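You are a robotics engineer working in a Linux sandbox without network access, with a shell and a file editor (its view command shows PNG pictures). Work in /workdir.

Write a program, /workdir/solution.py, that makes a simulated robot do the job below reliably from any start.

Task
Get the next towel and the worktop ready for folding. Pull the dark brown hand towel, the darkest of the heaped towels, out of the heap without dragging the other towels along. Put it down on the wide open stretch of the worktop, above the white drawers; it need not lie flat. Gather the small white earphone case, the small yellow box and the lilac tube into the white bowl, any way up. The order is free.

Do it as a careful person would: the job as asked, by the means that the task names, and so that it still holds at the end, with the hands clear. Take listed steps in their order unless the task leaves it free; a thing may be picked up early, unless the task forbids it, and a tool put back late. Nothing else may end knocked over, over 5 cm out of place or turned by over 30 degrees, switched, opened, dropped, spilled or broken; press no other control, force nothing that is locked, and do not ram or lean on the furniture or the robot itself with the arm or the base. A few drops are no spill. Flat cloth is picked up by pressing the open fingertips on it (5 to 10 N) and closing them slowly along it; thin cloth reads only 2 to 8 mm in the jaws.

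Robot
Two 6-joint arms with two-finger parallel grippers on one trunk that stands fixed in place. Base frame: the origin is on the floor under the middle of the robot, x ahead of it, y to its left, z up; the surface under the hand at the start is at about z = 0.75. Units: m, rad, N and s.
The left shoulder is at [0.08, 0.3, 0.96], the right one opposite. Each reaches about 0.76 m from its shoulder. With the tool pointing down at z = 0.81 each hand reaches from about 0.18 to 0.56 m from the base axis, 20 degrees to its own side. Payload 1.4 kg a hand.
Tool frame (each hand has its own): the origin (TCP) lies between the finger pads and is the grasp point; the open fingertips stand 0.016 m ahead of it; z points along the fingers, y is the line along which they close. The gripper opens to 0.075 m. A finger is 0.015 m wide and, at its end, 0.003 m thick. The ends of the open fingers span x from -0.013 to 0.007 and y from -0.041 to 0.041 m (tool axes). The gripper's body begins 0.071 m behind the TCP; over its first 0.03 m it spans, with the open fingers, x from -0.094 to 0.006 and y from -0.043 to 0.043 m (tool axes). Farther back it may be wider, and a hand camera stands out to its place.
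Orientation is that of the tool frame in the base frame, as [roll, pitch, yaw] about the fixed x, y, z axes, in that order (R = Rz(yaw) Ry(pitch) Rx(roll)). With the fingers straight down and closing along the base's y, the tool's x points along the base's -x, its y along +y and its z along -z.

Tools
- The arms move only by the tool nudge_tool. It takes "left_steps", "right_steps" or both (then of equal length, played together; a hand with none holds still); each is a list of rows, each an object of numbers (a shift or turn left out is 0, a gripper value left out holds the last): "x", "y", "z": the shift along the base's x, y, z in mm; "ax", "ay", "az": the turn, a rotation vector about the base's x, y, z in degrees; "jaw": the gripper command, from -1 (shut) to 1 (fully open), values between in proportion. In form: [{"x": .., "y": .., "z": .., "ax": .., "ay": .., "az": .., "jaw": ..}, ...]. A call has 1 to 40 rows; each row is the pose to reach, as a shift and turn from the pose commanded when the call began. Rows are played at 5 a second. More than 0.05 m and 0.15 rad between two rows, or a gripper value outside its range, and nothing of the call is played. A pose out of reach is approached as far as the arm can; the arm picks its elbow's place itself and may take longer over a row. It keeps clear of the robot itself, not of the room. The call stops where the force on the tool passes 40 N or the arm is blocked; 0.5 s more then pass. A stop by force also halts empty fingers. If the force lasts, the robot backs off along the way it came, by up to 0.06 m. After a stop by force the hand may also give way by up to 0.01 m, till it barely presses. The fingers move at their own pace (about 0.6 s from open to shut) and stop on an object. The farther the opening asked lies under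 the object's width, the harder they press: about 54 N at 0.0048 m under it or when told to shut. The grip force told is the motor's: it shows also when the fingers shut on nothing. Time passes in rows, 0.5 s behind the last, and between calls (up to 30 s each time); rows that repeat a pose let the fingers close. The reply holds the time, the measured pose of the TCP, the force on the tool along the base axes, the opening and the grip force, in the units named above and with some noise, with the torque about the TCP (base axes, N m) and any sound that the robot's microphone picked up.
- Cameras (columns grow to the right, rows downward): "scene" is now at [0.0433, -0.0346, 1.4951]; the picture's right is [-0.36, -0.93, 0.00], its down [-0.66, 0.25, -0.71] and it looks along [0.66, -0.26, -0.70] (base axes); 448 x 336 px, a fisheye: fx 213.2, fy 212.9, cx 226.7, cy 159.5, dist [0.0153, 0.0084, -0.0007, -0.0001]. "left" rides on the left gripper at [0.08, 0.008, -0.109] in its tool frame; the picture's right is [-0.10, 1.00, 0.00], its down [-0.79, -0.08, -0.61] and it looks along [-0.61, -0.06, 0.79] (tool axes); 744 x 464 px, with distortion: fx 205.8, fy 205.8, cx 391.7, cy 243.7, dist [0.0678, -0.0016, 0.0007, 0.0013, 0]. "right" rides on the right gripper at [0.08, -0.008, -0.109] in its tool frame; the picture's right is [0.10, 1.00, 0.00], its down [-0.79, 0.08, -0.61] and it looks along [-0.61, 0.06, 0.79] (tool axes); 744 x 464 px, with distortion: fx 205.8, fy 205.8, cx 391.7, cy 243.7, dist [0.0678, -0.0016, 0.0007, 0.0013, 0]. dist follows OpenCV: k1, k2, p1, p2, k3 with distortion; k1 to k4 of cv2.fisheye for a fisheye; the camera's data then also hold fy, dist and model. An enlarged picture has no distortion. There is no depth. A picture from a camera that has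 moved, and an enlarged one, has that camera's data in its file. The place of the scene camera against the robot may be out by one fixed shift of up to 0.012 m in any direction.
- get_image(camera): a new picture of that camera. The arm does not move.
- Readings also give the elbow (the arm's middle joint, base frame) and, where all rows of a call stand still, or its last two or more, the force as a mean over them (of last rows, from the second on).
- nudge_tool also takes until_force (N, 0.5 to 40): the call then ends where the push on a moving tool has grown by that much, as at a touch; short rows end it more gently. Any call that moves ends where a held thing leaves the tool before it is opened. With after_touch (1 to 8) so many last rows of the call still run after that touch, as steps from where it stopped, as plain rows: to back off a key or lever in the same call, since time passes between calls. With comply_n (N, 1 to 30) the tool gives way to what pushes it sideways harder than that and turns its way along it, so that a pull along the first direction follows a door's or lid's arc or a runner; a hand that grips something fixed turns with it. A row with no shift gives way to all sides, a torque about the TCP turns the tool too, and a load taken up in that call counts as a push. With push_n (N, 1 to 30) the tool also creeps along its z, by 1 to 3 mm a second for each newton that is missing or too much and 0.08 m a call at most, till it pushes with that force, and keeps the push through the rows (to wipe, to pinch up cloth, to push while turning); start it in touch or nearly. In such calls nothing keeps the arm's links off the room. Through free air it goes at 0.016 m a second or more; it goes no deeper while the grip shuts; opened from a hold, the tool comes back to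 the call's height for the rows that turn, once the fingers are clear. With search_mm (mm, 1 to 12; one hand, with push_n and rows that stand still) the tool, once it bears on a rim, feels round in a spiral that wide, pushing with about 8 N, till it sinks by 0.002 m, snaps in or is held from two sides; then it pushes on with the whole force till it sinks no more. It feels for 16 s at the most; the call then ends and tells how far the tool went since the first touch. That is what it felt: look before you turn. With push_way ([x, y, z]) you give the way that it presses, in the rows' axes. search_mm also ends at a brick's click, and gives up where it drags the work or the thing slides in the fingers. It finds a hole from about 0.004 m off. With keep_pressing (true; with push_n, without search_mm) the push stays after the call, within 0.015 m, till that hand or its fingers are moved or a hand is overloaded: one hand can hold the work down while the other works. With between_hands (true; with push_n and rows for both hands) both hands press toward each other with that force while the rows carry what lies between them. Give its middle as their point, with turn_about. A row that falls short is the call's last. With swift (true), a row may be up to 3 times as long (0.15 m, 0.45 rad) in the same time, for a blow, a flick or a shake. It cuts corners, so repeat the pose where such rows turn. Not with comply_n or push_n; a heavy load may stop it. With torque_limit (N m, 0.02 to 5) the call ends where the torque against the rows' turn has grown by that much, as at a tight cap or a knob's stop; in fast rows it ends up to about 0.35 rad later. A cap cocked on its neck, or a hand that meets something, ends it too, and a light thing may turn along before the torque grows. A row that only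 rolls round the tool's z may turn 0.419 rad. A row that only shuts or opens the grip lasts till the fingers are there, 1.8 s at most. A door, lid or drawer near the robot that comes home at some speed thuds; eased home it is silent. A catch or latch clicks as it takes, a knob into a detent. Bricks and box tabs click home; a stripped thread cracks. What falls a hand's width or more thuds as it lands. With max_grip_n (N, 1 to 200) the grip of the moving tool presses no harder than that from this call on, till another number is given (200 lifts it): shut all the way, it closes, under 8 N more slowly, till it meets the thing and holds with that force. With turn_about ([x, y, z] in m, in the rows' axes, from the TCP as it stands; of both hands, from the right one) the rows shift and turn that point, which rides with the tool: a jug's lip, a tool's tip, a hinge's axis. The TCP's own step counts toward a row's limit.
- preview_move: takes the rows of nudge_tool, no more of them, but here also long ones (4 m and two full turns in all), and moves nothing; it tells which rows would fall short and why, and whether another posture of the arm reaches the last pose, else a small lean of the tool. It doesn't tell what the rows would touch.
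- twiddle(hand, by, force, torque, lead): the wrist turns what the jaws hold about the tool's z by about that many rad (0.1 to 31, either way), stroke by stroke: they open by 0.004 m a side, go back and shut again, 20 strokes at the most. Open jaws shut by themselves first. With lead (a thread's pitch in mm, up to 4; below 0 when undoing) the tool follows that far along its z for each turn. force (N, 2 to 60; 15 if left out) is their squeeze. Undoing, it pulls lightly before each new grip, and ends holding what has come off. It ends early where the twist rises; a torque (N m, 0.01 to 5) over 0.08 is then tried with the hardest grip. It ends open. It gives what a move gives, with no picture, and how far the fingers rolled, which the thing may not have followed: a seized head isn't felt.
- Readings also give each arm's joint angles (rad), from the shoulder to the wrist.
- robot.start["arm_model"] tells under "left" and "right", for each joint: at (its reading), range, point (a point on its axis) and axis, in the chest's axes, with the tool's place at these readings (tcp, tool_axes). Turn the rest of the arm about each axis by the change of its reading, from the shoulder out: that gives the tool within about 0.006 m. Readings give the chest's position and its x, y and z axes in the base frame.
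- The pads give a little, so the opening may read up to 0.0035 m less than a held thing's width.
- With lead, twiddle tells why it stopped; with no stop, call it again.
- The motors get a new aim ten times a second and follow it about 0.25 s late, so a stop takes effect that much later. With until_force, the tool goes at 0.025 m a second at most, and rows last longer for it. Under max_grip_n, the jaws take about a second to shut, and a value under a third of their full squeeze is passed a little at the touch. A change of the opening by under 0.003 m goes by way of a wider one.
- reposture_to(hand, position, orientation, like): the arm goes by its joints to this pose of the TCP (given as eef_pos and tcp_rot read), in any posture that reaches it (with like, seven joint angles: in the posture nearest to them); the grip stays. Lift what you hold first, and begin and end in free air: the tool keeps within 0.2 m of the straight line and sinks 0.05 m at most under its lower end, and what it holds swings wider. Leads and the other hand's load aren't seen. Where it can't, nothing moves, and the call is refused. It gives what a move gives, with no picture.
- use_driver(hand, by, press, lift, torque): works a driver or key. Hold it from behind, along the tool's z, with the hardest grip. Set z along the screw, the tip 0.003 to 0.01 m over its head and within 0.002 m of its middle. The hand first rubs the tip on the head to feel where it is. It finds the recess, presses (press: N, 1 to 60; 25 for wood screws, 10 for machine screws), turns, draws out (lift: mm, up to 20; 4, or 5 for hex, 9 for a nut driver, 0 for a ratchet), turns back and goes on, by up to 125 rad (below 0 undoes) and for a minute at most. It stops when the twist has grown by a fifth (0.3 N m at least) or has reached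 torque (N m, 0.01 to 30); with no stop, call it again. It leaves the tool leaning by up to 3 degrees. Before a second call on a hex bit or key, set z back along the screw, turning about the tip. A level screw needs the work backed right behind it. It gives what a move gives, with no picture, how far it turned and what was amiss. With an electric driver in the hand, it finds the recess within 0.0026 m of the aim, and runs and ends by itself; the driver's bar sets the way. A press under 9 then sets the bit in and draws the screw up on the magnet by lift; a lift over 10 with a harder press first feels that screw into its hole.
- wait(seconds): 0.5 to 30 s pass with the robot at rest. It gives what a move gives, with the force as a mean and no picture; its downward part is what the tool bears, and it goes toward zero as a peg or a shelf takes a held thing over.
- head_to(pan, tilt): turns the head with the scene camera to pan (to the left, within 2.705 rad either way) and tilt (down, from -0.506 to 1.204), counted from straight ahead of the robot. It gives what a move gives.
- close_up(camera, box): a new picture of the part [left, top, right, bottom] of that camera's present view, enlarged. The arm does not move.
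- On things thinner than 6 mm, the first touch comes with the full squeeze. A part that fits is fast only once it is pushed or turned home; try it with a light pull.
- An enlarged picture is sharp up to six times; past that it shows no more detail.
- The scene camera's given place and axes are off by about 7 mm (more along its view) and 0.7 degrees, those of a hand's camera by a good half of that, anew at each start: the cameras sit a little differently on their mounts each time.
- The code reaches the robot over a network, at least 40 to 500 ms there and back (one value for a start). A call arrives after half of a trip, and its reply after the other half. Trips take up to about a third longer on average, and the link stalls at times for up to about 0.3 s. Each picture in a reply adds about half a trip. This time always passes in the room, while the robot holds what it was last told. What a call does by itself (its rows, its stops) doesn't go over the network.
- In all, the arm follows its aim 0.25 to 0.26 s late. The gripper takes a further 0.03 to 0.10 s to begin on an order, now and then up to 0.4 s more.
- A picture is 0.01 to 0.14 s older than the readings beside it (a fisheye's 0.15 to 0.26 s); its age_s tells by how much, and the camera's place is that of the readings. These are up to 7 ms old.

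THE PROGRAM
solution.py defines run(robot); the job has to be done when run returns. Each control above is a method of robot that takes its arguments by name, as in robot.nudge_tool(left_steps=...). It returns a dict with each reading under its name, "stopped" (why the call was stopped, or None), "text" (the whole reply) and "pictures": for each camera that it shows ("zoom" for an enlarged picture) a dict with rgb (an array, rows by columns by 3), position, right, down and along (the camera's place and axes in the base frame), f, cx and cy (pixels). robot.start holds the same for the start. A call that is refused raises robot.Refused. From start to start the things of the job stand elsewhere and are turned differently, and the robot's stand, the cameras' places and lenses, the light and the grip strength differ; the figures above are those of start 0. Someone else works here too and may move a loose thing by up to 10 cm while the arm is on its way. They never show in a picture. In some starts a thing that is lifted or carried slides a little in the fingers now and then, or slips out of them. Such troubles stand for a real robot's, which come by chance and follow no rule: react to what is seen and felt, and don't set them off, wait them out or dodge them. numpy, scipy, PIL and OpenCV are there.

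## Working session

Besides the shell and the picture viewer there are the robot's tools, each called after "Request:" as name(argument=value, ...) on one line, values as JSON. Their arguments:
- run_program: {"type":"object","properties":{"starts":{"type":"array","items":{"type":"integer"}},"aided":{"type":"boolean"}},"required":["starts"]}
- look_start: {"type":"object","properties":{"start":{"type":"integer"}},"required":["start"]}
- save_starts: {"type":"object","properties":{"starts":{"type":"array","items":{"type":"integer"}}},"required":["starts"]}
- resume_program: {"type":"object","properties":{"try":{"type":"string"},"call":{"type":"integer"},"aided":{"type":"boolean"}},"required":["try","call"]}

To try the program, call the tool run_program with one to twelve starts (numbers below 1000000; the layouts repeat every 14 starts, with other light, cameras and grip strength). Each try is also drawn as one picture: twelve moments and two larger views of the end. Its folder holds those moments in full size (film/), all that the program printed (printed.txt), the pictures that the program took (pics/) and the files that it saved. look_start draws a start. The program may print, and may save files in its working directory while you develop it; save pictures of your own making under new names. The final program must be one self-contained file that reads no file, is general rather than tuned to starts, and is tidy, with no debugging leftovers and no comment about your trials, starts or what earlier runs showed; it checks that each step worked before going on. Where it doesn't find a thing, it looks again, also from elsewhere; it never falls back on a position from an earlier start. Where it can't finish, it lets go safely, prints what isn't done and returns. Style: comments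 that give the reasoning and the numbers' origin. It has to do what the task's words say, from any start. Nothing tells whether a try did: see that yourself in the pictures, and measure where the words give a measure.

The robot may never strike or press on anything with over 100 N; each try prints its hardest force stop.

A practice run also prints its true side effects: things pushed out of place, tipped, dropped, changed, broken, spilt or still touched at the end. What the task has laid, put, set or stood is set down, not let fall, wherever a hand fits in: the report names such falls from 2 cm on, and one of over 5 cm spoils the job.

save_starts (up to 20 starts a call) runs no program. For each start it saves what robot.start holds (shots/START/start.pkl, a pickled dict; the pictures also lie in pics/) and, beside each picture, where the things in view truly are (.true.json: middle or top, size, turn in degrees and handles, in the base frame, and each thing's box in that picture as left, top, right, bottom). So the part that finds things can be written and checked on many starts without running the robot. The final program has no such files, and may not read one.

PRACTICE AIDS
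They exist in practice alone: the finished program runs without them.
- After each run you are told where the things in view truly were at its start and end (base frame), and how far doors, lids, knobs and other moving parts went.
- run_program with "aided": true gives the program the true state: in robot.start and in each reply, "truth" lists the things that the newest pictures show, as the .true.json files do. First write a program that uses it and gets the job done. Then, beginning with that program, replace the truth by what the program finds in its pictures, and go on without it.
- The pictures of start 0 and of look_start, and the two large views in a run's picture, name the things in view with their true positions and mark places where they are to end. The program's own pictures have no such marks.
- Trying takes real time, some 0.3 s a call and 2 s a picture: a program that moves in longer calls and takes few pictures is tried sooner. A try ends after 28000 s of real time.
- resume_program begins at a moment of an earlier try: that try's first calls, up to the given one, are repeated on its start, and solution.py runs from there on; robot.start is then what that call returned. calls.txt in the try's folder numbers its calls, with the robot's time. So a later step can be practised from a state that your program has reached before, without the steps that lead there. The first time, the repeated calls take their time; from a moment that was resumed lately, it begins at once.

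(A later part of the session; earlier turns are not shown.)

Request:
run_program(starts=[0,3,4,6,10,11], aided=true)

```text
start 0: the program ran to its end; ended at 142 s after 75 calls; force stops 0; side effects: none; picture: runs/010_start0/film.png
truly, at the start (base frame, m): dark brown hand towel middle [0.38, -0.735, 0.763], its own corners [[0.344, -0.887, 0.753], [0.214, -0.615, 0.754], [0.214, -0.685, 0.754], [0.312, -0.89, 0.759]], 27% lying open; folding top top [0.644, -0.276, 0.75], turned -135.0 degrees; white earphone case middle [0.285, -0.19, 0.763], turned -94.0 degrees; white bowl middle [0.643, -0.007, 0.781], turned -120.0 degrees; yellow plaster box middle [0.438, -0.081, 0.763], turned 50.0 degrees; lilac hand cream tube middle [0.531, -0.249, 0.758], turned 174.0 degrees; slate grey hand towel middle [0.242, -0.699, 0.816], its own corners [[0.383, -0.777, 0.837], [0.122, -0.541, 0.735], [0.052, -0.669, 0.819], [0.264, -0.922, 0.753]], 26% lying open; top white drawer unit drawer middle [0.424, -0.24, 0.639], slid to 0.0 (shut 0.0, open 0.475)
truly, at the end (base frame, m): dark brown hand towel middle [0.579, -0.356, 0.786], its own corners [[0.684, -0.421, 0.755], [0.6, -0.232, 0.754], [0.511, -0.339, 0.753], [0.703, -0.418, 0.753]], 18% lying open; folding top top [0.644, -0.276, 0.75], turned -135.0 degrees; white earphone case middle [0.638, 0.015, 0.774], turned -156.0 degrees; white bowl middle [0.643, -0.007, 0.781], turned -120.0 degrees; yellow plaster box middle [0.664, -0.021, 0.775], turned 122.0 degrees; lilac hand cream tube middle [0.621, -0.017, 0.79], turned 118.0 degrees; black brush case middle [-0.107, -0.614, 0.788], turned -135.0 degrees; clear box lid middle [-0.166, -0.666, 0.833], turned to -0.0 degrees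 (shut 0.0, open 100.0); grey make-up box middle [-0.153, -0.659, 0.786], turned -135.0 degrees; slate grey hand towel middle [0.249, -0.689, 0.804], its own corners [[0.4, -0.746, 0.817], [0.12, -0.541, 0.734], [0.051, -0.67, 0.819], [0.274, -0.903, 0.753]], 26% lying open; clear storage box middle [-0.165, -0.667, 0.79], turned -135.0 degrees; dark mauve bath towel middle [0.223, -0.753, 0.783], its own corners [[0.482, -0.728, 0.754], [0.0, -0.757, 0.753], [0.014, -0.664, 0.808], [0.447, -0.675, 0.826]], 12% lying open; face towel carton middle [-0.206, -0.716, 0.789], turned -135.0 degrees; mauve grey bath towel middle [0.196, -0.847, 0.814], its own corners [[0.446, -0.786, 0.754], [-0.024, -0.708, 0.811], [-0.04, -0.791, 0.814], [0.449, -0.808, 0.829]], 13% lying open; black hair clip middle [-0.116, -0.873, 0.758], turned -151.0 degrees; black lipstick middle [0.099, -0.97, 0.825], turned -35.0 degrees
truly, parts that move: top white drawer unit drawer slides from 0 (shut) to 475 (open) mm: 0 at the start, 0 to 0 on the way, 0 at the end; clear box lid turns from 0 (shut) to 100 (open) degrees: -0 at the start, -0 to -0 on the way, -0 at the end; second white drawer unit drawer slides from 0 (shut) to 475 (open) mm: -0 at the start, -0 to -0 on the way, -0 at the end; third white drawer unit drawer slides from 0 (shut) to 475 (open) mm: 0 at the start, 0 to 0 on the way, 0 at the end; trolley castor turns from 0 (shut) to 360 (open) degrees: 0 at the start, 0 to 0 on the way, 0 at the end; trolley wheel turns from 0 (shut) to 360 (open) degrees: 0 at the start, 0 to 0 on the way, 0 at the end; right white cupboard door turns from 0 (shut) to 108 (open) degrees: 0 at the start, 0 to 0 on the way, 0 at the end; pale blue case lid turns from 0 (shut) to 100 (open)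 degrees: -0 at the start, -0 to -0 on the way, -0 at the end
Done.

start 3: the program ran to its end; ended at 166 s after 84 calls; force stops 0; side effects: none; picture: runs/010_start3/film.png
truly, at the start (base frame, m): dark brown hand towel middle [0.309, -0.735, 0.763], its own corners [[0.274, -0.887, 0.753], [0.143, -0.615, 0.754], [0.143, -0.685, 0.754], [0.241, -0.89, 0.759]], 27% lying open; folding top top [0.573, -0.276, 0.75], turned -135.0 degrees; white earphone case middle [0.366, -0.054, 0.763], turned 166.0 degrees; white bowl middle [0.508, 0.107, 0.781], turned 44.0 degrees; yellow plaster box middle [0.327, -0.172, 0.763], turned 78.0 degrees; lilac hand cream tube middle [0.487, -0.203, 0.758], turned 178.0 degrees; top white drawer unit drawer middle [0.353, -0.24, 0.639], slid to 0.0 (shut 0.0, open 0.475); slate grey hand towel middle [0.172, -0.699, 0.816], its own corners [[0.312, -0.777, 0.837], [0.051, -0.541, 0.735], [-0.019, -0.669, 0.819], [0.194, -0.922, 0.753]], 26% lying open
truly, at the end (base frame, m): dark brown hand towel middle [0.637, -0.335, 0.779], its own corners [[0.734, -0.377, 0.753], [0.631, -0.256, 0.753], [0.608, -0.338, 0.753], [0.798, -0.39, 0.754]], 20% lying open; folding top top [0.573, -0.276, 0.75], turned -135.0 degrees; white earphone case middle [0.502, 0.095, 0.77], turned 164.0 degrees; white bowl middle [0.508, 0.107, 0.781], turned 44.0 degrees; yellow plaster box middle [0.504, 0.131, 0.775], turned 69.0 degrees; lilac hand cream tube middle [0.51, 0.087, 0.792], turned 132.0 degrees; slate grey hand towel middle [0.179, -0.688, 0.804], its own corners [[0.329, -0.746, 0.817], [0.049, -0.541, 0.733], [-0.02, -0.67, 0.819], [0.203, -0.902, 0.753]], 26% lying open; dark mauve bath towel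 middle [0.152, -0.753, 0.783], its own corners [[0.412, -0.729, 0.754], [-0.071, -0.757, 0.753], [-0.057, -0.664, 0.808], [0.377, -0.676, 0.827]], 12% lying open; black brush case middle [-0.178, -0.614, 0.788], turned -135.0 degrees; clear box lid middle [-0.237, -0.666, 0.833], turned to -0.0 degrees (shut 0.0, open 100.0); mauve grey bath towel middle [0.125, -0.847, 0.814], its own corners [[0.375, -0.785, 0.755], [-0.094, -0.708, 0.811], [-0.111, -0.791, 0.814], [0.379, -0.807, 0.829]], 13% lying open; grey make-up box middle [-0.223, -0.659, 0.786], turned -135.0 degrees; clear storage box middle [-0.235, -0.667, 0.79], turned -135.0 degrees; face towel carton middle [-0.276, -0.716, 0.789], turned -135.0 degrees; black lipstick middle [0.028, -0.97, 0.825], turned -35.0 degrees; black hair clip middle [-0.187, -0.873, 0.758], turned -151.0 degrees
truly, parts that move: top white drawer unit drawer slides from 0 (shut) to 475 (open) mm: 0 at the start, 0 to 0 on the way, 0 at the end; clear box lid turns from 0 (shut) to 100 (open) degrees: -0 at the start, -0 to -0 on the way, -0 at the end; second white drawer unit drawer slides from 0 (shut) to 475 (open) mm: -0 at the start, -0 to -0 on the way, -0 at the end; trolley castor turns from 0 (shut) to 360 (open) degrees: 0 at the start, 0 to 0 on the way, 0 at the end; trolley wheel turns from 0 (shut) to 360 (open) degrees: 0 at the start, 0 to 0 on the way, 0 at the end; third white drawer unit drawer slides from 0 (shut) to 475 (open) mm: 0 at the start, 0 to 0 on the way, 0 at the end; right white cupboard door turns from 0 (shut) to 108 (open) degrees: 0 at the start, 0 to 0 on the way, 0 at the end; left arm of the rose gold glasses turns from 0 (shut) to 90 (open) degrees: 0.5 at the start, 0.5 to 0.6 on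 the way, 0.6 at the end
Done.

start 4: the program ran to its end; ended at 200 s after 116 calls; force stops 0; side effects: hand towel slate was pushed out of place; picture: runs/010_start4/film.png
truly, at the start (base frame, m): dark brown hand towel middle [0.738, -0.401, 0.763], its own corners [[0.821, -0.534, 0.753], [0.536, -0.434, 0.754], [0.586, -0.484, 0.754], [0.799, -0.559, 0.759]], 27% lying open; folding top top [0.6, 0.11, 0.75], turned -90.0 degrees; white earphone case middle [0.369, 0.077, 0.763], turned -94.0 degrees; white bowl middle [0.34, 0.253, 0.781], turned -16.0 degrees; yellow plaster box middle [0.293, 0.108, 0.763], turned 79.0 degrees; lilac hand cream tube middle [0.466, 0.031, 0.758], turned 61.0 degrees; top white drawer unit drawer middle [0.419, -0.02, 0.639], slid to 0.0 (shut 0.0, open 0.475)
truly, at the end (base frame, m): dark brown hand towel middle [0.445, -0.408, 0.427], its own corners [[0.454, -0.338, 0.796], [0.456, -0.482, 0.675], [0.366, -0.458, 0.039], [0.428, -0.331, 0.064]], 7% lying open; folding top top [0.6, 0.11, 0.75], turned -90.0 degrees; white earphone case middle [0.337, 0.235, 0.77], turned -10.0 degrees; white bowl middle [0.34, 0.253, 0.781], turned -16.0 degrees; yellow plaster box middle [0.347, 0.272, 0.773], turned 79.0 degrees; lilac hand cream tube middle [0.362, 0.265, 0.793], turned 79.0 degrees; clear box lid middle [0.303, -0.738, 0.833], turned to -0.0 degrees (shut 0.0, open 100.0); black brush case middle [0.308, -0.66, 0.788], turned -90.0 degrees; lilac face cloth middle [-0.109, -0.801, 0.753], its own corners [[-0.273, -0.651, 0.753], [-0.259, -0.953, 0.753], [0.045, -0.945, 0.753], [0.031, -0.643, 0.753]], 100% lying open; grey make-up box middle [0.308, -0.724, 0.786], turned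 -90.0 degrees; clear storage box middle [0.305, -0.738, 0.79], turned -90.0 degrees; sponge middle [0.1, -0.9, 0.766]; face towel carton middle [0.311, -0.802, 0.789], turned -90.0 degrees; trolley castor middle [0.557, 0.583, 0.778], turned to 0.0 degrees (shut 0.0, open 360.0); trolley wheel middle [0.552, 0.583, 0.765], turned to 0.0 degrees (shut 0.0, open 360.0)
truly, parts that move: top white drawer unit drawer slides from 0 (shut) to 475 (open) mm: 0 at the start, 0 to 0 on the way, 0 at the end; clear box lid turns from 0 (shut) to 100 (open) degrees: -0 at the start, -0 to -0 on the way, -0 at the end; trolley castor turns from 0 (shut) to 360 (open) degrees: 0 at the start, 0 to 0 on the way, 0 at the end; trolley wheel turns from 0 (shut) to 360 (open) degrees: 0 at the start, 0 to 0 on the way, 0 at the end; left arm of the rose gold glasses turns from 0 (shut) to 90 (open) degrees: 0.5 at the start, 0.5 to 1.1 on the way, 1.1 at the end; black chest top drawer slides from 0 (shut) to 280 (open) mm: 0 at the start, 0 to 0 on the way, 0 at the end; pale blue case lid turns from 0 (shut) to 100 (open) degrees: -0 at the start, -0 to -0 on the way, -0 at the end
brown towel: the right arm fell short
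brown towel: the brown towel is not under the hand
brown towel: the brown towel is not under the hand
brown towel: the brown towel is not under the hand
Not done: the brown towel is not on the open worktop

start 6: the program ran to its end; ended at 178 s after 95 calls; force stops 0; side effects: none; picture: runs/010_start6/film.png
truly, at the start (base frame, m): dark brown hand towel middle [0.274, -0.77, 0.763], its own corners [[0.238, -0.922, 0.753], [0.107, -0.651, 0.754], [0.108, -0.721, 0.754], [0.205, -0.925, 0.759]], 27% lying open; folding top top [0.537, -0.311, 0.75], turned -135.0 degrees; white earphone case middle [0.268, -0.255, 0.763], turned 116.0 degrees; white bowl middle [0.473, 0.094, 0.781], turned 142.0 degrees; yellow plaster box middle [0.351, -0.108, 0.763], turned 174.0 degrees; lilac hand cream tube middle [0.373, -0.229, 0.758], turned 76.0 degrees; top white drawer unit drawer middle [0.318, -0.275, 0.639], slid to 0.0 (shut 0.0, open 0.475)
truly, at the end (base frame, m): dark brown hand towel middle [0.638, -0.334, 0.784], its own corners [[0.76, -0.256, 0.754], [0.582, -0.277, 0.754], [0.584, -0.397, 0.753], [0.755, -0.338, 0.753]], 18% lying open; folding top top [0.537, -0.311, 0.75], turned -135.0 degrees; white earphone case middle [0.467, 0.121, 0.776], turned -139.0 degrees; white bowl middle [0.473, 0.094, 0.781], turned 142.0 degrees; yellow plaster box middle [0.47, 0.068, 0.774], turned -101.0 degrees; lilac hand cream tube middle [0.45, 0.111, 0.794], turned 131.0 degrees; slate grey hand towel middle [0.142, -0.723, 0.804], its own corners [[0.291, -0.779, 0.815], [0.013, -0.577, 0.733], [-0.056, -0.705, 0.819], [0.168, -0.937, 0.753]], 26% lying open; dark mauve bath towel middle [0.116, -0.788, 0.783], its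 own corners [[0.375, -0.761, 0.754], [-0.107, -0.793, 0.753], [-0.093, -0.699, 0.808], [0.338, -0.709, 0.825]], 12% lying open; black brush case middle [-0.214, -0.649, 0.788], turned -135.0 degrees; mauve grey bath towel middle [0.09, -0.882, 0.814], its own corners [[0.338, -0.819, 0.755], [-0.13, -0.743, 0.811], [-0.147, -0.826, 0.814], [0.343, -0.841, 0.828]], 13% lying open; clear box lid middle [-0.272, -0.701, 0.833], turned to -0.0 degrees (shut 0.0, open 100.0); grey make-up box middle [-0.259, -0.694, 0.786], turned -135.0 degrees; clear storage box middle [-0.271, -0.702, 0.79], turned -135.0 degrees; face towel carton middle [-0.312, -0.752, 0.789], turned -135.0 degrees; black lipstick middle [-0.007, -1.006, 0.825], turned -35.0 degrees
truly, parts that move: top white drawer unit drawer slides from 0 (shut) to 475 (open) mm: 0 at the start, 0 to 0 on the way, 0 at the end; clear box lid turns from 0 (shut) to 100 (open) degrees: -0 at the start, -0 to -0 on the way, -0 at the end; second white drawer unit drawer slides from 0 (shut) to 475 (open) mm: -0 at the start, -0 to -0 on the way, -0 at the end; third white drawer unit drawer slides from 0 (shut) to 475 (open) mm: 0 at the start, 0 to 0 on the way, 0 at the end; trolley castor turns from 0 (shut) to 360 (open) degrees: 0 at the start, 0 to 0 on the way, 0 at the end; trolley wheel turns from 0 (shut) to 360 (open) degrees: 0 at the start, 0 to 0 on the way, 0 at the end; right white cupboard door turns from 0 (shut) to 108 (open) degrees: 0 at the start, 0 to 0 on the way, 0 at the end; left arm of the rose gold glasses turns from 0 (shut) to 90 (open) degrees: 0.5 at the start, 0.5 to 0.6 on the way, 0.6 at the end
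white earphone case: it is not in the fingers
Done.

start 10: the program ran to its end; ended at 127 s after 74 calls; force stops 0; side effects: none; picture: runs/010_start10/film.png
truly, at the start (base frame, m): dark brown hand towel middle [0.309, -0.806, 0.763], its own corners [[0.274, -0.958, 0.753], [0.143, -0.686, 0.754], [0.143, -0.756, 0.754], [0.241, -0.961, 0.759]], 27% lying open; folding top top [0.573, -0.346, 0.75], turned -135.0 degrees; white earphone case middle [0.267, -0.209, 0.763], turned -157.0 degrees; white bowl middle [0.547, -0.043, 0.781], turned 47.0 degrees; yellow plaster box middle [0.391, -0.151, 0.763], turned 38.0 degrees; lilac hand cream tube middle [0.457, -0.22, 0.758], turned 23.0 degrees; top white drawer unit drawer middle [0.353, -0.31, 0.639], slid to 0.0 (shut 0.0, open 0.475)
truly, at the end (base frame, m): dark brown hand towel middle [0.601, -0.432, 0.778], its own corners [[0.66, -0.47, 0.753], [0.58, -0.363, 0.753], [0.55, -0.415, 0.753], [0.707, -0.487, 0.756]], 21% lying open; folding top top [0.573, -0.346, 0.75], turned -135.0 degrees; white earphone case middle [0.539, -0.016, 0.776], turned -141.0 degrees; white bowl middle [0.547, -0.043, 0.781], turned 47.0 degrees; yellow plaster box middle [0.562, -0.058, 0.774], turned 119.0 degrees; lilac hand cream tube middle [0.558, -0.063, 0.794], turned 116.0 degrees; slate grey hand towel middle [0.178, -0.759, 0.804], its own corners [[0.329, -0.817, 0.816], [0.05, -0.612, 0.734], [-0.02, -0.74, 0.819], [0.203, -0.973, 0.753]], 26% lying open; black brush case middle [-0.178, -0.685, 0.788], turned -135.0 degrees; dark mauve bath towel middle [0.152, -0.824, 0.783], its own corners [[0.412, -0.799, 0.754], [-0.071, -0.828, 0.753], [-0.057, -0.734, 0.808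], [0.376, -0.746, 0.825]], 12% lying open; clear box lid middle [-0.237, -0.736, 0.833], turned to -0.0 degrees (shut 0.0, open 100.0); grey make-up box middle [-0.223, -0.73, 0.786], turned -135.0 degrees; mauve grey bath towel middle [0.125, -0.918, 0.815], its own corners [[0.374, -0.856, 0.755], [-0.094, -0.778, 0.811], [-0.111, -0.862, 0.814], [0.378, -0.878, 0.83]], 13% lying open; clear storage box middle [-0.235, -0.738, 0.79], turned -135.0 degrees; face towel carton middle [-0.276, -0.787, 0.789], turned -135.0 degrees
truly, parts that move: top white drawer unit drawer slides from 0 (shut) to 475 (open) mm: 0 at the start, 0 to 0 on the way, 0 at the end; clear box lid turns from 0 (shut) to 100 (open) degrees: -0 at the start, -0 to -0 on the way, -0 at the end; second white drawer unit drawer slides from 0 (shut) to 475 (open) mm: -0 at the start, -0 to -0 on the way, -0 at the end; third white drawer unit drawer slides from 0 (shut) to 475 (open) mm: 0 at the start, 0 to 0 on the way, 0 at the end; trolley castor turns from 0 (shut) to 360 (open) degrees: 0 at the start, 0 to 0 on the way, 0 at the end; trolley wheel turns from 0 (shut) to 360 (open) degrees: 0 at the start, 0 to 0 on the way, 0 at the end; right white cupboard door turns from 0 (shut) to 108 (open) degrees: 0 at the start, 0 to 0 on the way, 0 at the end; left arm of the rose gold glasses turns from 0 (shut) to 90 (open) degrees: 0.5 at the start, 0.5 to 0.6 on the way, 0.6 at the end
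Done.

start 11: the program ran to its end; ended at 135 s after 74 calls; force stops 0; side effects: none; picture: runs/010_start11/film.png
truly, at the start (base frame, m): dark brown hand towel middle [0.274, -0.77, 0.763], its own corners [[0.238, -0.922, 0.753], [0.107, -0.651, 0.754], [0.108, -0.721, 0.754], [0.205, -0.925, 0.759]], 27% lying open; folding top top [0.537, -0.311, 0.75], turned -135.0 degrees; white earphone case middle [0.308, -0.18, 0.763], turned 168.0 degrees; white bowl middle [0.482, -0.004, 0.781], turned 39.0 degrees; yellow plaster box middle [0.319, -0.074, 0.763], turned 58.0 degrees; lilac hand cream tube middle [0.35, -0.255, 0.758], turned -140.0 degrees; top white drawer unit drawer middle [0.318, -0.275, 0.639], slid to 0.0 (shut 0.0, open 0.475); slate grey hand towel middle [0.136, -0.734, 0.816], its own corners [[0.277, -0.812, 0.837], [0.016, -0.576, 0.735], [-0.055, -0.704, 0.819], [0.158, -0.957, 0.753]], 26% lying open
truly, at the end (base frame, m): dark brown hand towel middle [0.607, -0.401, 0.785], its own corners [[0.671, -0.38, 0.753], [0.541, -0.366, 0.753], [0.562, -0.407, 0.756], [0.757, -0.472, 0.753]], 19% lying open; folding top top [0.537, -0.311, 0.75], turned -135.0 degrees; white earphone case middle [0.497, -0.014, 0.773], turned -140.0 degrees; white bowl middle [0.482, -0.004, 0.781], turned 39.0 degrees; yellow plaster box middle [0.464, 0.02, 0.774], turned 124.0 degrees; lilac hand cream tube middle [0.477, -0.028, 0.792], turned -53.0 degrees; slate grey hand towel middle [0.143, -0.724, 0.804], its own corners [[0.293, -0.782, 0.815], [0.014, -0.576, 0.734], [-0.056, -0.705, 0.819], [0.168, -0.937, 0.753]], 26% lying open; dark mauve bath towel middle [0.116, -0.789, 0.783], its own corners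 [[0.375, -0.766, 0.754], [-0.107, -0.793, 0.753], [-0.093, -0.699, 0.808], [0.34, -0.711, 0.826]], 12% lying open; black brush case middle [-0.214, -0.649, 0.788], turned -135.0 degrees; mauve grey bath towel middle [0.09, -0.883, 0.815], its own corners [[0.34, -0.82, 0.758], [-0.13, -0.743, 0.811], [-0.146, -0.826, 0.813], [0.344, -0.843, 0.832]], 13% lying open; clear box lid middle [-0.272, -0.701, 0.833], turned to -0.0 degrees (shut 0.0, open 100.0); grey make-up box middle [-0.259, -0.694, 0.786], turned -135.0 degrees; clear storage box middle [-0.271, -0.702, 0.79], turned -135.0 degrees; face towel carton middle [-0.312, -0.752, 0.789], turned -135.0 degrees
truly, parts that move: top white drawer unit drawer slides from 0 (shut) to 475 (open) mm: 0 at the start, 0 to 0 on the way, 0 at the end; clear box lid turns from 0 (shut) to 100 (open) degrees: -0 at the start, -0 to -0 on the way, -0 at the end; second white drawer unit drawer slides from 0 (shut) to 475 (open) mm: -0 at the start, -0 to -0 on the way, -0 at the end; third white drawer unit drawer slides from 0 (shut) to 475 (open) mm: 0 at the start, 0 to 0 on the way, 0 at the end; trolley castor turns from 0 (shut) to 360 (open) degrees: 0 at the start, 0 to 0 on the way, 0 at the end; trolley wheel turns from 0 (shut) to 360 (open) degrees: 0 at the start, 0 to 0 on the way, 0 at the end; right white cupboard door turns from 0 (shut) to 108 (open) degrees: 0 at the start, 0 to 0 on the way, 0 at the end; left arm of the rose gold glasses turns from 0 (shut) to 90 (open) degrees: 0.5 at the start, 0.5 to 0.6 on the way, 0.6 at the end
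Done.
```

```bash
cd /workdir; sed -n '/find_hem/,$p' runs/010_start4/log.txt | cut -c1-200 | head -64
```

```text
[  96.4 r  163] find_hem pic [ 0.402 -0.375] 0.400 -> ([ 0.671 -0.293], 2.957, 3.421)
[  98.4 r  164] #56 head_to {'pan': -0.3, 'tilt': 0.9}
[  98.4 r  166] #57 get_image {'camera': 'scene'}
[  98.4 r  166] choose_spot  right -> [ 0.605 -0.005]
[  99.8 r  167] #58 right 1 rows at [ 0.037 -0.597  1.02 ] w 0.075 g 0.0 F [-0.2, -1.0, 0.3]  
[ 104.6 r  173] #59 right 20 rows at [ 0.648 -0.366  0.932] w 0.075 g 0.0 F [-14.6, 0.3, -3.1]  
[ 104.6 r  173]       TRUTH slate grey hand towel [0.616, -0.473, 0.816] yaw None tilt None
[ 104.6 r  173]       TRUTH dark mauve bath towel [0.643, -0.544, 0.792] yaw None tilt None
[ 104.6 r  173]       TRUTH mauve grey bath towel [0.684, -0.62, 0.827] yaw None tilt None
[ 105.8 r  175] #60 right 2 rows at [ 0.67  -0.293  0.922] w 0.075 g 0.1 F [3.9, -1.0, 1.0]  
[ 105.8 r  177] #61 get_image {'camera': 'right'}
[ 105.8 r  177] find_hem pic [ 0.671 -0.293] 0.080 -> ([ 0.704 -0.296], 2.992, 3.485)
[ 107.6 r  179] #62 right 3 rows at [ 0.707 -0.292  0.846] w 0.075 g 0.1 F [9.8, -0.2, 1.0]  
[ 107.6 r  180] #63 get_image {'camera': 'right'}
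[ 107.6 r  180] find_hem pic [ 0.704 -0.296] 0.050 -> ([ 0.7   -0.296], 2.964, 3.326)
[ 110.4 r  208] #64 right 8 rows at [ 0.713 -0.301  0.787] w 0.075 g 0.1 F [-10.6, 0.5, 8.0]  
[ 110.4 r  208]       TRUTH dark brown hand towel [0.742, -0.401, 0.763] yaw None tilt None
[ 118.5 r  372] #65 right 6 rows at [ 0.715 -0.311  0.786] w 0.0081 g 26.5 F [-6.0, -1.6, 5.7]  
[ 118.5 r  372]       TRUTH dark brown hand towel [0.748, -0.397, 0.763] yaw None tilt None
[ 118.5 r  372]       TRUTH slate grey hand towel [0.619, -0.471, 0.815] yaw None tilt None
[ 123.5 r  535] #66 right 20 rows at [ 0.706 -0.302  1.154] w 0.0073 g 23.6 F [10.3, -1.1, 4.7]  
[ 123.5 r  535]       TRUTH dark brown hand towel [0.746, -0.353, 0.914] yaw None tilt None
[ 123.5 r  535]       TRUTH slate grey hand towel [0.618, -0.467, 0.808] yaw None tilt None
[ 123.5 r  535]       TRUTH dark mauve bath towel [0.643, -0.535, 0.788] yaw None tilt None
[ 125.4 r  591] #67 right 5 rows at [ 0.713 -0.304  1.247] w 0.0073 g 22.7 F [-10.3, -0.2, -10.8]  
[ 125.4 r  591]       TRUTH dark brown hand towel [0.749, -0.352, 0.993] yaw None tilt None
[ 127.2 r  640] #68 wait {'seconds': 1}
[ 127.2 r  640]       TRUTH dark brown hand towel [0.75, -0.351, 0.999] yaw None tilt None
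[ 131.2 r  733] #69 right 16 rows at [ 0.706 -0.301  0.872] w 0.0073 g 23.4 F [7.6, -0.3, 2.0]  
[ 131.2 r  733]       TRUTH dark brown hand towel [0.756, -0.321, 0.794] yaw None tilt None
[ 131.2 r  733]       TRUTH slate grey hand towel [0.617, -0.464, 0.806] yaw None tilt None
[ 131.2 r  733]       TRUTH dark mauve bath towel [0.645, -0.53, 0.784] yaw None tilt None
[ 131.2 r  733]       TRUTH mauve grey bath towel [0.688, -0.616, 0.817] yaw None tilt None
[ 133.0 r  775] #70 wait {'seconds': 1}
[ 137.9 r  979] #71 right 20 rows at [ 0.133 -0.656  0.974] w 0.0065 g 19.3 F [2.4, 1.2, -0.9]  
[ 137.9 r  979]       TRUTH dark brown hand towel [0.333, -0.546, 0.846] yaw None tilt None
[ 139.3 r 1019] #72 right 3 rows at [ 0.035 -0.6    1.   ] w 0.0061 g 17.3 F [1.2, -5.0, 0.2]  
[ 139.3 r 1019]       TRUTH dark brown hand towel [0.208, -0.508, 0.829] yaw None tilt None
[ 140.7 r 1048] #73 head_to {'pan': np.float64(-0.00826427465965116), 'tilt': 0.85}
[ 140.7 r 1048]       TRUTH dark brown hand towel [0.215, -0.512, 0.828] yaw None tilt None
[ 140.7 r 1057] #74 close_up {'camera': 'scene', 'box': [117, 50, 337, 270]}
[ 140.7 r 1057] towel_lies_at  [ 0.605 -0.005] -> False
[ 142.9 r 1075] #75 head_to {'pan': -0.75, 'tilt': 0.85}
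[ 142.9 r 1078] #76 close_up {'camera': 'scene', 'box': [117, 50, 337, 270]}
[ 142.9 r 1078] find_hem pic [ 0.402 -0.375] 0.400 -> ([ 0.196 -0.685], -1.288, 3.052)
[ 144.8 r 1115] #77 right 1 rows at [ 0.029 -0.6    1.002] w 0.0747 g 0.1 F [-0.1, -3.2, 1.0]  
[ 144.8 r 1115]       TRUTH dark brown hand towel [0.556, -0.398, 0.453] yaw None tilt None
[ 146.8 r 1146] #78 right 6 rows at [ 0.185 -0.683  0.904] w 0.0747 g 0.1 F [0.3, -0.1, -0.1]  
[ 146.8 r 1146]       TRUTH dark brown hand towel [0.402, -0.403, 0.43] yaw None tilt None
[ 146.8 r 1146]       TRUTH slate grey hand towel [0.522, -0.524, 0.782] yaw None tilt None
[ 146.8 r 1151] #79 get_image {'camera': 'right'}
[ 146.8 r 1151]       TRUTH dark brown hand towel [0.413, -0.403, 0.429] yaw None tilt None
[ 146.8 r 1151] find_hem pic [ 0.196 -0.685] 0.080 -> None
[ 148.4 r 1169] #80 right 1 rows at [ 0.187 -0.684  0.904] w 0.0496 g 0.1 F [-1.7, 2.6, -0.2]  
[ 148.4 r 1169]       TRUTH dark brown hand towel [0.421, -0.401, 0.428] yaw None tilt None
[ 149.8 r 1183] #81 right 3 rows at [ 0.169 -0.63   0.944] w 0.0496 g 0.1 F [0.9, -5.4, 0.7]  
[ 149.8 r 1183]       TRUTH dark brown hand towel [0.431, -0.403, 0.427] yaw None tilt None
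[ 151.3 r 1196] #82 right 4 rows at [ 0.042 -0.601  1.011] w 0.0496 g 0.1 F [0.9, 2.0, -2.7]  
[ 151.3 r 1196]       TRUTH dark brown hand towel [0.445, -0.407, 0.427] yaw None tilt None
[ 153.1 r 1209] #83 head_to {'pan': np.float64(-0.00826427465965116), 'tilt': 0.85}
[ 153.1 r 1209]       TRUTH dark brown hand towel [0.449, -0.41, 0.427] yaw None tilt None
[ 153.1 r 1212] #84 close_up {'camera': 'scene', 'box': [117, 50, 337, 270]}
[ 153.1 r 1212]       TRUTH dark brown hand towel [0.444, -0.408, 0.427] yaw None tilt None
[ 153.1 r 1212] towel_lies_at  [ 0.605 -0.005] -> False
```

View /workdir/runs/010_start4/film.png

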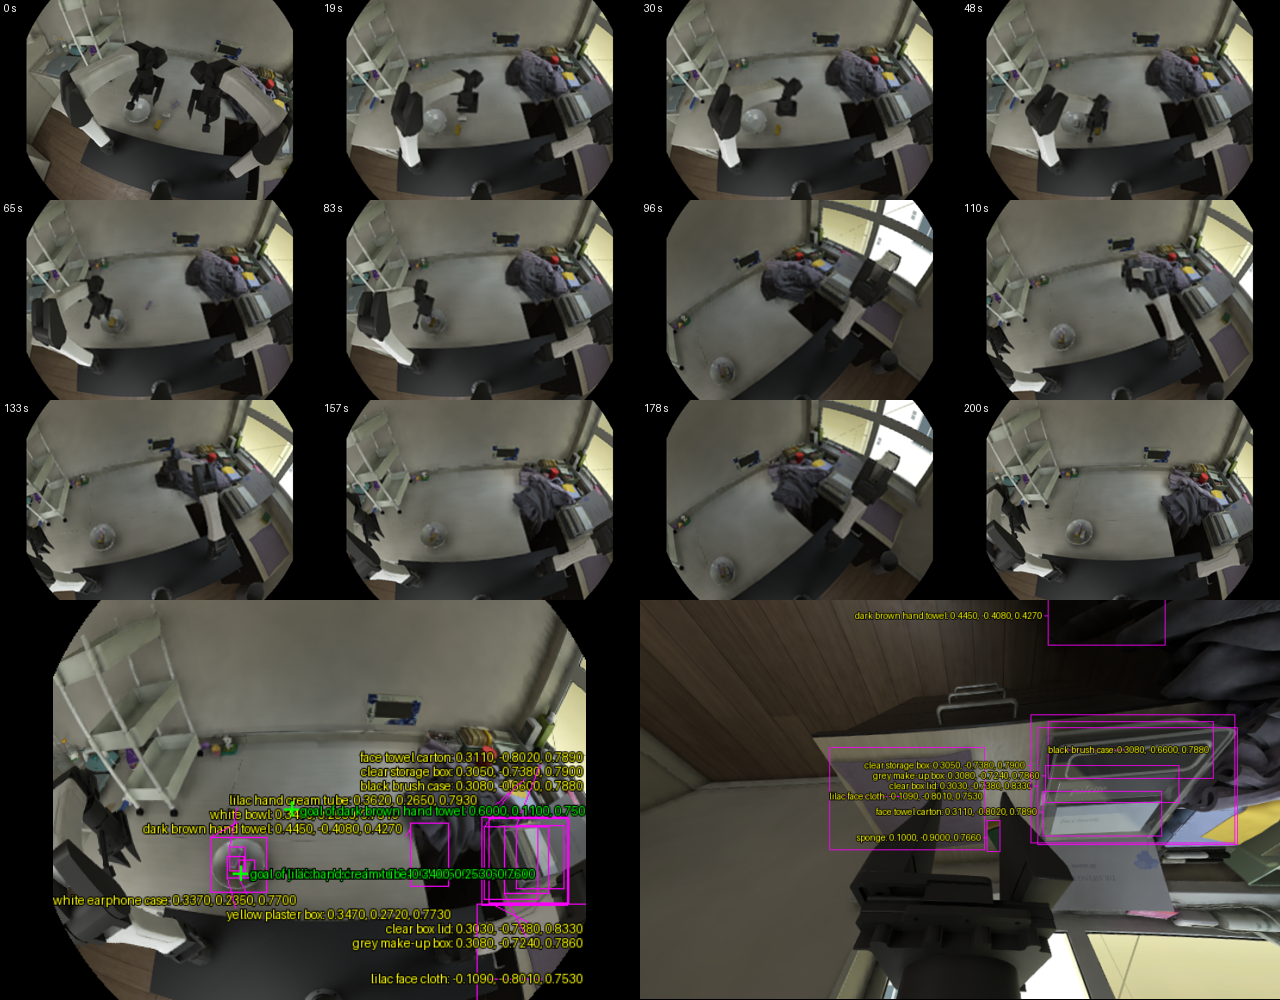

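```bash
cd /workdir && for s in 0 10 11; do echo == $s; sed -n '/choose_spot/,$p' runs/010_start$s/log.txt | grep -v "bath towel\|slate\|get_image" | cut -c1-150; done
```

```text
== 0
[ 106.6 r  173] choose_spot  right -> [ 0.56 -0.34]
[ 108.2 r  175] #59 right 1 rows at [ 0.039 -0.601  1.018] w 0.075 g 0.0 F [-0.2, -3.4, 1.9]  
[ 111.2 r  178] #60 right 11 rows at [ 0.421 -0.618  0.921] w 0.075 g 0.1 F [1.5, -1.5, 0.9]  
[ 111.2 r  180] find_hem pic [ 0.418 -0.622] 0.080 -> ([ 0.419 -0.602], 2.177, 3.528)
[ 112.6 r  182] #62 right 2 rows at [ 0.418 -0.606  0.838] w 0.075 g 0.0 F [9.3, -5.9, -0.1]  
[ 112.6 r  184] find_hem pic [ 0.419 -0.602] 0.050 -> ([ 0.421 -0.601], 2.187, 3.381)
[ 115.0 r  199] #64 right 7 rows at [ 0.425 -0.603  0.779] w 0.075 g 0.0 F [-2.5, 1.1, 6.1]  
[ 118.0 r  279] #65 right 6 rows at [ 0.415 -0.613  0.781] w 0.0103 g 50.1 F [-5.5, 2.6, 7.4]  
[ 118.0 r  279]       TRUTH dark brown hand towel [0.383, -0.734, 0.763] yaw None tilt None
[ 122.7 r  473] #66 right 20 rows at [ 0.422 -0.602  1.18 ] w 0.0096 g 46.6 F [5.5, -4.2, 4.2]  
[ 122.7 r  473]       TRUTH dark brown hand towel [0.454, -0.637, 1.038] yaw None tilt None
[ 124.4 r  499] #67 right 5 rows at [ 0.423 -0.6    1.291] w 0.0095 g 46.9 F [-1.6, 0.8, -6.0]  
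[ 124.4 r  499]       TRUTH dark brown hand towel [0.454, -0.641, 1.165] yaw None tilt None
[ 127.3 r  519] #68 right 10 rows at [ 0.53  -0.343  1.295] w 0.0094 g 44.8 F [4.7, -2.0, 5.3]  
[ 127.3 r  519]       TRUTH dark brown hand towel [0.569, -0.365, 1.171] yaw None tilt None
[ 132.0 r  553] #69 right 20 rows at [ 0.52  -0.339  0.836] w 0.0094 g 45.0 F [9.0, -1.2, 0.1]  
[ 132.0 r  553]       TRUTH dark brown hand towel [0.589, -0.356, 0.788] yaw None tilt None
[ 133.1 r  565] #70 right 2 rows at [ 0.504 -0.337  0.808] w 0.0094 g 45.5 F [5.2, -1.2, 5.6]  
[ 133.1 r  565]       TRUTH dark brown hand towel [0.582, -0.356, 0.784] yaw None tilt None
[ 134.7 r  580] #71 right 1 rows at [ 0.493 -0.335  0.802] w 0.0496 g 0.0 F [1.8, 0.2, 2.1]  
[ 136.6 r  597] #72 right 6 rows at [ 0.419 -0.33   0.948] w 0.0496 g 0.0 F [-1.1, 0.5, -3.0]  
[ 136.6 r  597]       TRUTH dark brown hand towel [0.579, -0.356, 0.786] yaw None tilt None
[ 140.1 r  632] #73 right 14 rows at [ 0.041 -0.597  1.02 ] w 0.0496 g 0.0 F [-0.8, 0.4, -2.2]  
[ 141.4 r  643] #74 head_to {'pan': np.float64(-0.5456550545269917), 'tilt': 0.85}
[ 141.4 r  644] #75 close_up {'camera': 'scene', 'box': [117, 50, 337, 270]}
[ 141.4 r  644] towel_lies_at  [ 0.56 -0.34] -> True
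== 10
[  93.6 r  164] choose_spot  right -> [ 0.57 -0.41]
[  94.7 r  166] #58 right 1 rows at [ 0.035 -0.601  1.014] w 0.0749 g 0.0 F [-0.4, -1.4, 0.4]  
[  97.1 r  169] #59 right 9 rows at [ 0.347 -0.674  0.912] w 0.0749 g 0.1 F [-7.9, 8.3, -3.1]  
[  97.1 r  170] find_hem pic [ 0.351 -0.672] 0.080 -> ([ 0.346 -0.674], 2.242, 3.485)
[  98.3 r  171] #61 right 2 rows at [ 0.348 -0.675  0.846] w 0.0749 g 0.1 F [4.9, -5.5, 1.3]  
[  98.3 r  173] find_hem pic [ 0.346 -0.674] 0.050 -> ([ 0.349 -0.672], 2.239, 3.454)
[ 100.8 r  185] #63 right 8 rows at [ 0.352 -0.676  0.777] w 0.0749 g 0.1 F [0.2, 0.9, 6.8]  
[ 104.4 r  305] #64 right 6 rows at [ 0.342 -0.687  0.782] w 0.0104 g 48.3 F [0.5, -1.5, 9.7]  
[ 109.3 r  505] #65 right 20 rows at [ 0.351 -0.676  1.175] w 0.0096 g 45.0 F [7.0, -6.1, 7.0]  
[ 109.3 r  505]       TRUTH dark brown hand towel [0.374, -0.713, 1.03] yaw None tilt None
[ 110.9 r  516] #66 right 5 rows at [ 0.352 -0.674  1.287] w 0.0096 g 45.0 F [0.0, -0.7, -3.4]  
[ 110.9 r  516]       TRUTH dark brown hand towel [0.378, -0.72, 1.155] yaw None tilt None
[ 113.7 r  533] #67 right 11 rows at [ 0.522 -0.404  1.294] w 0.0096 g 43.5 F [3.5, -1.6, 2.6]  
[ 113.7 r  533]       TRUTH dark brown hand towel [0.56, -0.426, 1.166] yaw None tilt None
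[ 118.3 r  570] #68 right 20 rows at [ 0.544 -0.405  0.845] w 0.0094 g 44.6 F [6.8, -0.8, -1.2]  
[ 118.3 r  570]       TRUTH dark brown hand towel [0.605, -0.438, 0.783] yaw None tilt None
[ 119.5 r  580] #69 right 3 rows at [ 0.522 -0.4    0.808] w 0.0094 g 43.9 F [7.7, -2.8, 4.1]  
[ 119.5 r  580]       TRUTH dark brown hand towel [0.6, -0.435, 0.778] yaw None tilt None
[ 120.5 r  587] #70 right 1 rows at [ 0.511 -0.398  0.804] w 0.0494 g 0.1 F [0.0, -0.3, 3.6]  
[ 122.2 r  597] #71 right 6 rows at [ 0.437 -0.382  0.943] w 0.0494 g 0.1 F [0.0, 0.7, -3.0]  
[ 122.2 r  597]       TRUTH dark brown hand towel [0.601, -0.432, 0.778] yaw None tilt None
[ 125.6 r  601] #72 right 13 rows at [ 0.04  -0.599  1.015] w 0.0494 g 0.1 F [0.9, -5.4, 1.2]  
[ 127.0 r  603] #73 head_to {'pan': np.float64(-0.6235607321590254), 'tilt': 0.85}
[ 127.0 r  605] #74 close_up {'camera': 'scene', 'box': [117, 50, 337, 270]}
[ 127.0 r  605] towel_lies_at  [ 0.57 -0.41] -> True
== 11
[  99.8 r  168] choose_spot  right -> [ 0.585 -0.38 ]
[ 101.3 r  169] #58 right 1 rows at [ 0.037 -0.597  1.015] w 0.0749 g 0.1 F [0.6, -1.6, 1.0]  
[ 103.6 r  172] #59 right 8 rows at [ 0.304 -0.629  0.916] w 0.0749 g 0.1 F [2.4, -3.4, 1.5]  
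[ 103.6 r  174] find_hem pic [ 0.304 -0.632] 0.080 -> ([ 0.314 -0.642], 2.181, 3.468)
[ 105.0 r  175] #61 right 2 rows at [ 0.317 -0.642  0.849] w 0.0749 g 0.1 F [0.0, -1.1, 1.5]  
[ 105.0 r  177] find_hem pic [ 0.314 -0.642] 0.050 -> ([ 0.315 -0.643], 2.195, 3.436)
[ 107.5 r  188] #63 right 8 rows at [ 0.317 -0.646  0.775] w 0.0749 g 0.1 F [-1.3, 1.6, 9.8]  
[ 111.3 r  287] #64 right 6 rows at [ 0.306 -0.657  0.779] w 0.0112 g 58.5 F [-1.2, -0.5, 11.2]  
[ 116.2 r  489] #65 right 20 rows at [ 0.313 -0.645  1.173] w 0.0101 g 50.7 F [2.5, -3.9, 0.3]  
[ 116.2 r  489]       TRUTH dark brown hand towel [0.339, -0.68, 1.031] yaw None tilt None
[ 117.8 r  505] #66 right 5 rows at [ 0.314 -0.645  1.29 ] w 0.0101 g 50.8 F [-1.7, 4.5, -7.1]  
[ 117.8 r  505]       TRUTH dark brown hand towel [0.343, -0.687, 1.16] yaw None tilt None
[ 120.9 r  528] #67 right 12 rows at [ 0.482 -0.368  1.29 ] w 0.0098 g 49.8 F [-2.4, -1.6, -4.7]  
[ 120.9 r  528]       TRUTH dark brown hand towel [0.523, -0.385, 1.161] yaw None tilt None
[ 125.6 r  558] #68 right 20 rows at [ 0.569 -0.378  0.883] w 0.0098 g 49.5 F [10.3, -1.1, 1.4]  
[ 125.6 r  558]       TRUTH dark brown hand towel [0.632, -0.399, 0.8] yaw None tilt None
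[ 127.1 r  570] #69 right 4 rows at [ 0.522 -0.372  0.799] w 0.0098 g 49.5 F [7.1, -1.1, 1.9]  
[ 127.1 r  570]       TRUTH dark brown hand towel [0.609, -0.399, 0.785] yaw None tilt None
[ 128.1 r  576] #70 right 1 rows at [ 0.516 -0.37   0.795] w 0.0497 g 0.1 F [3.0, -0.5, 0.2]  
[ 128.1 r  576]       TRUTH dark brown hand towel [0.608, -0.402, 0.784] yaw None tilt None
[ 130.0 r  586] #71 right 6 rows at [ 0.446 -0.36   0.94 ] w 0.0497 g 0.1 F [0.3, 0.0, -2.0]  
[ 133.5 r  590] #72 right 14 rows at [ 0.037 -0.6    1.014] w 0.0497 g 0.0 F [1.4, -3.4, -0.2]  
[ 134.8 r  592] #73 head_to {'pan': np.float64(-0.5760747398309963), 'tilt': 0.85}
[ 134.8 r  594] #74 close_up {'camera': 'scene', 'box': [117, 50, 337, 270]}
[ 134.8 r  594] towel_lies_at  [ 0.585 -0.38 ] -> True
```

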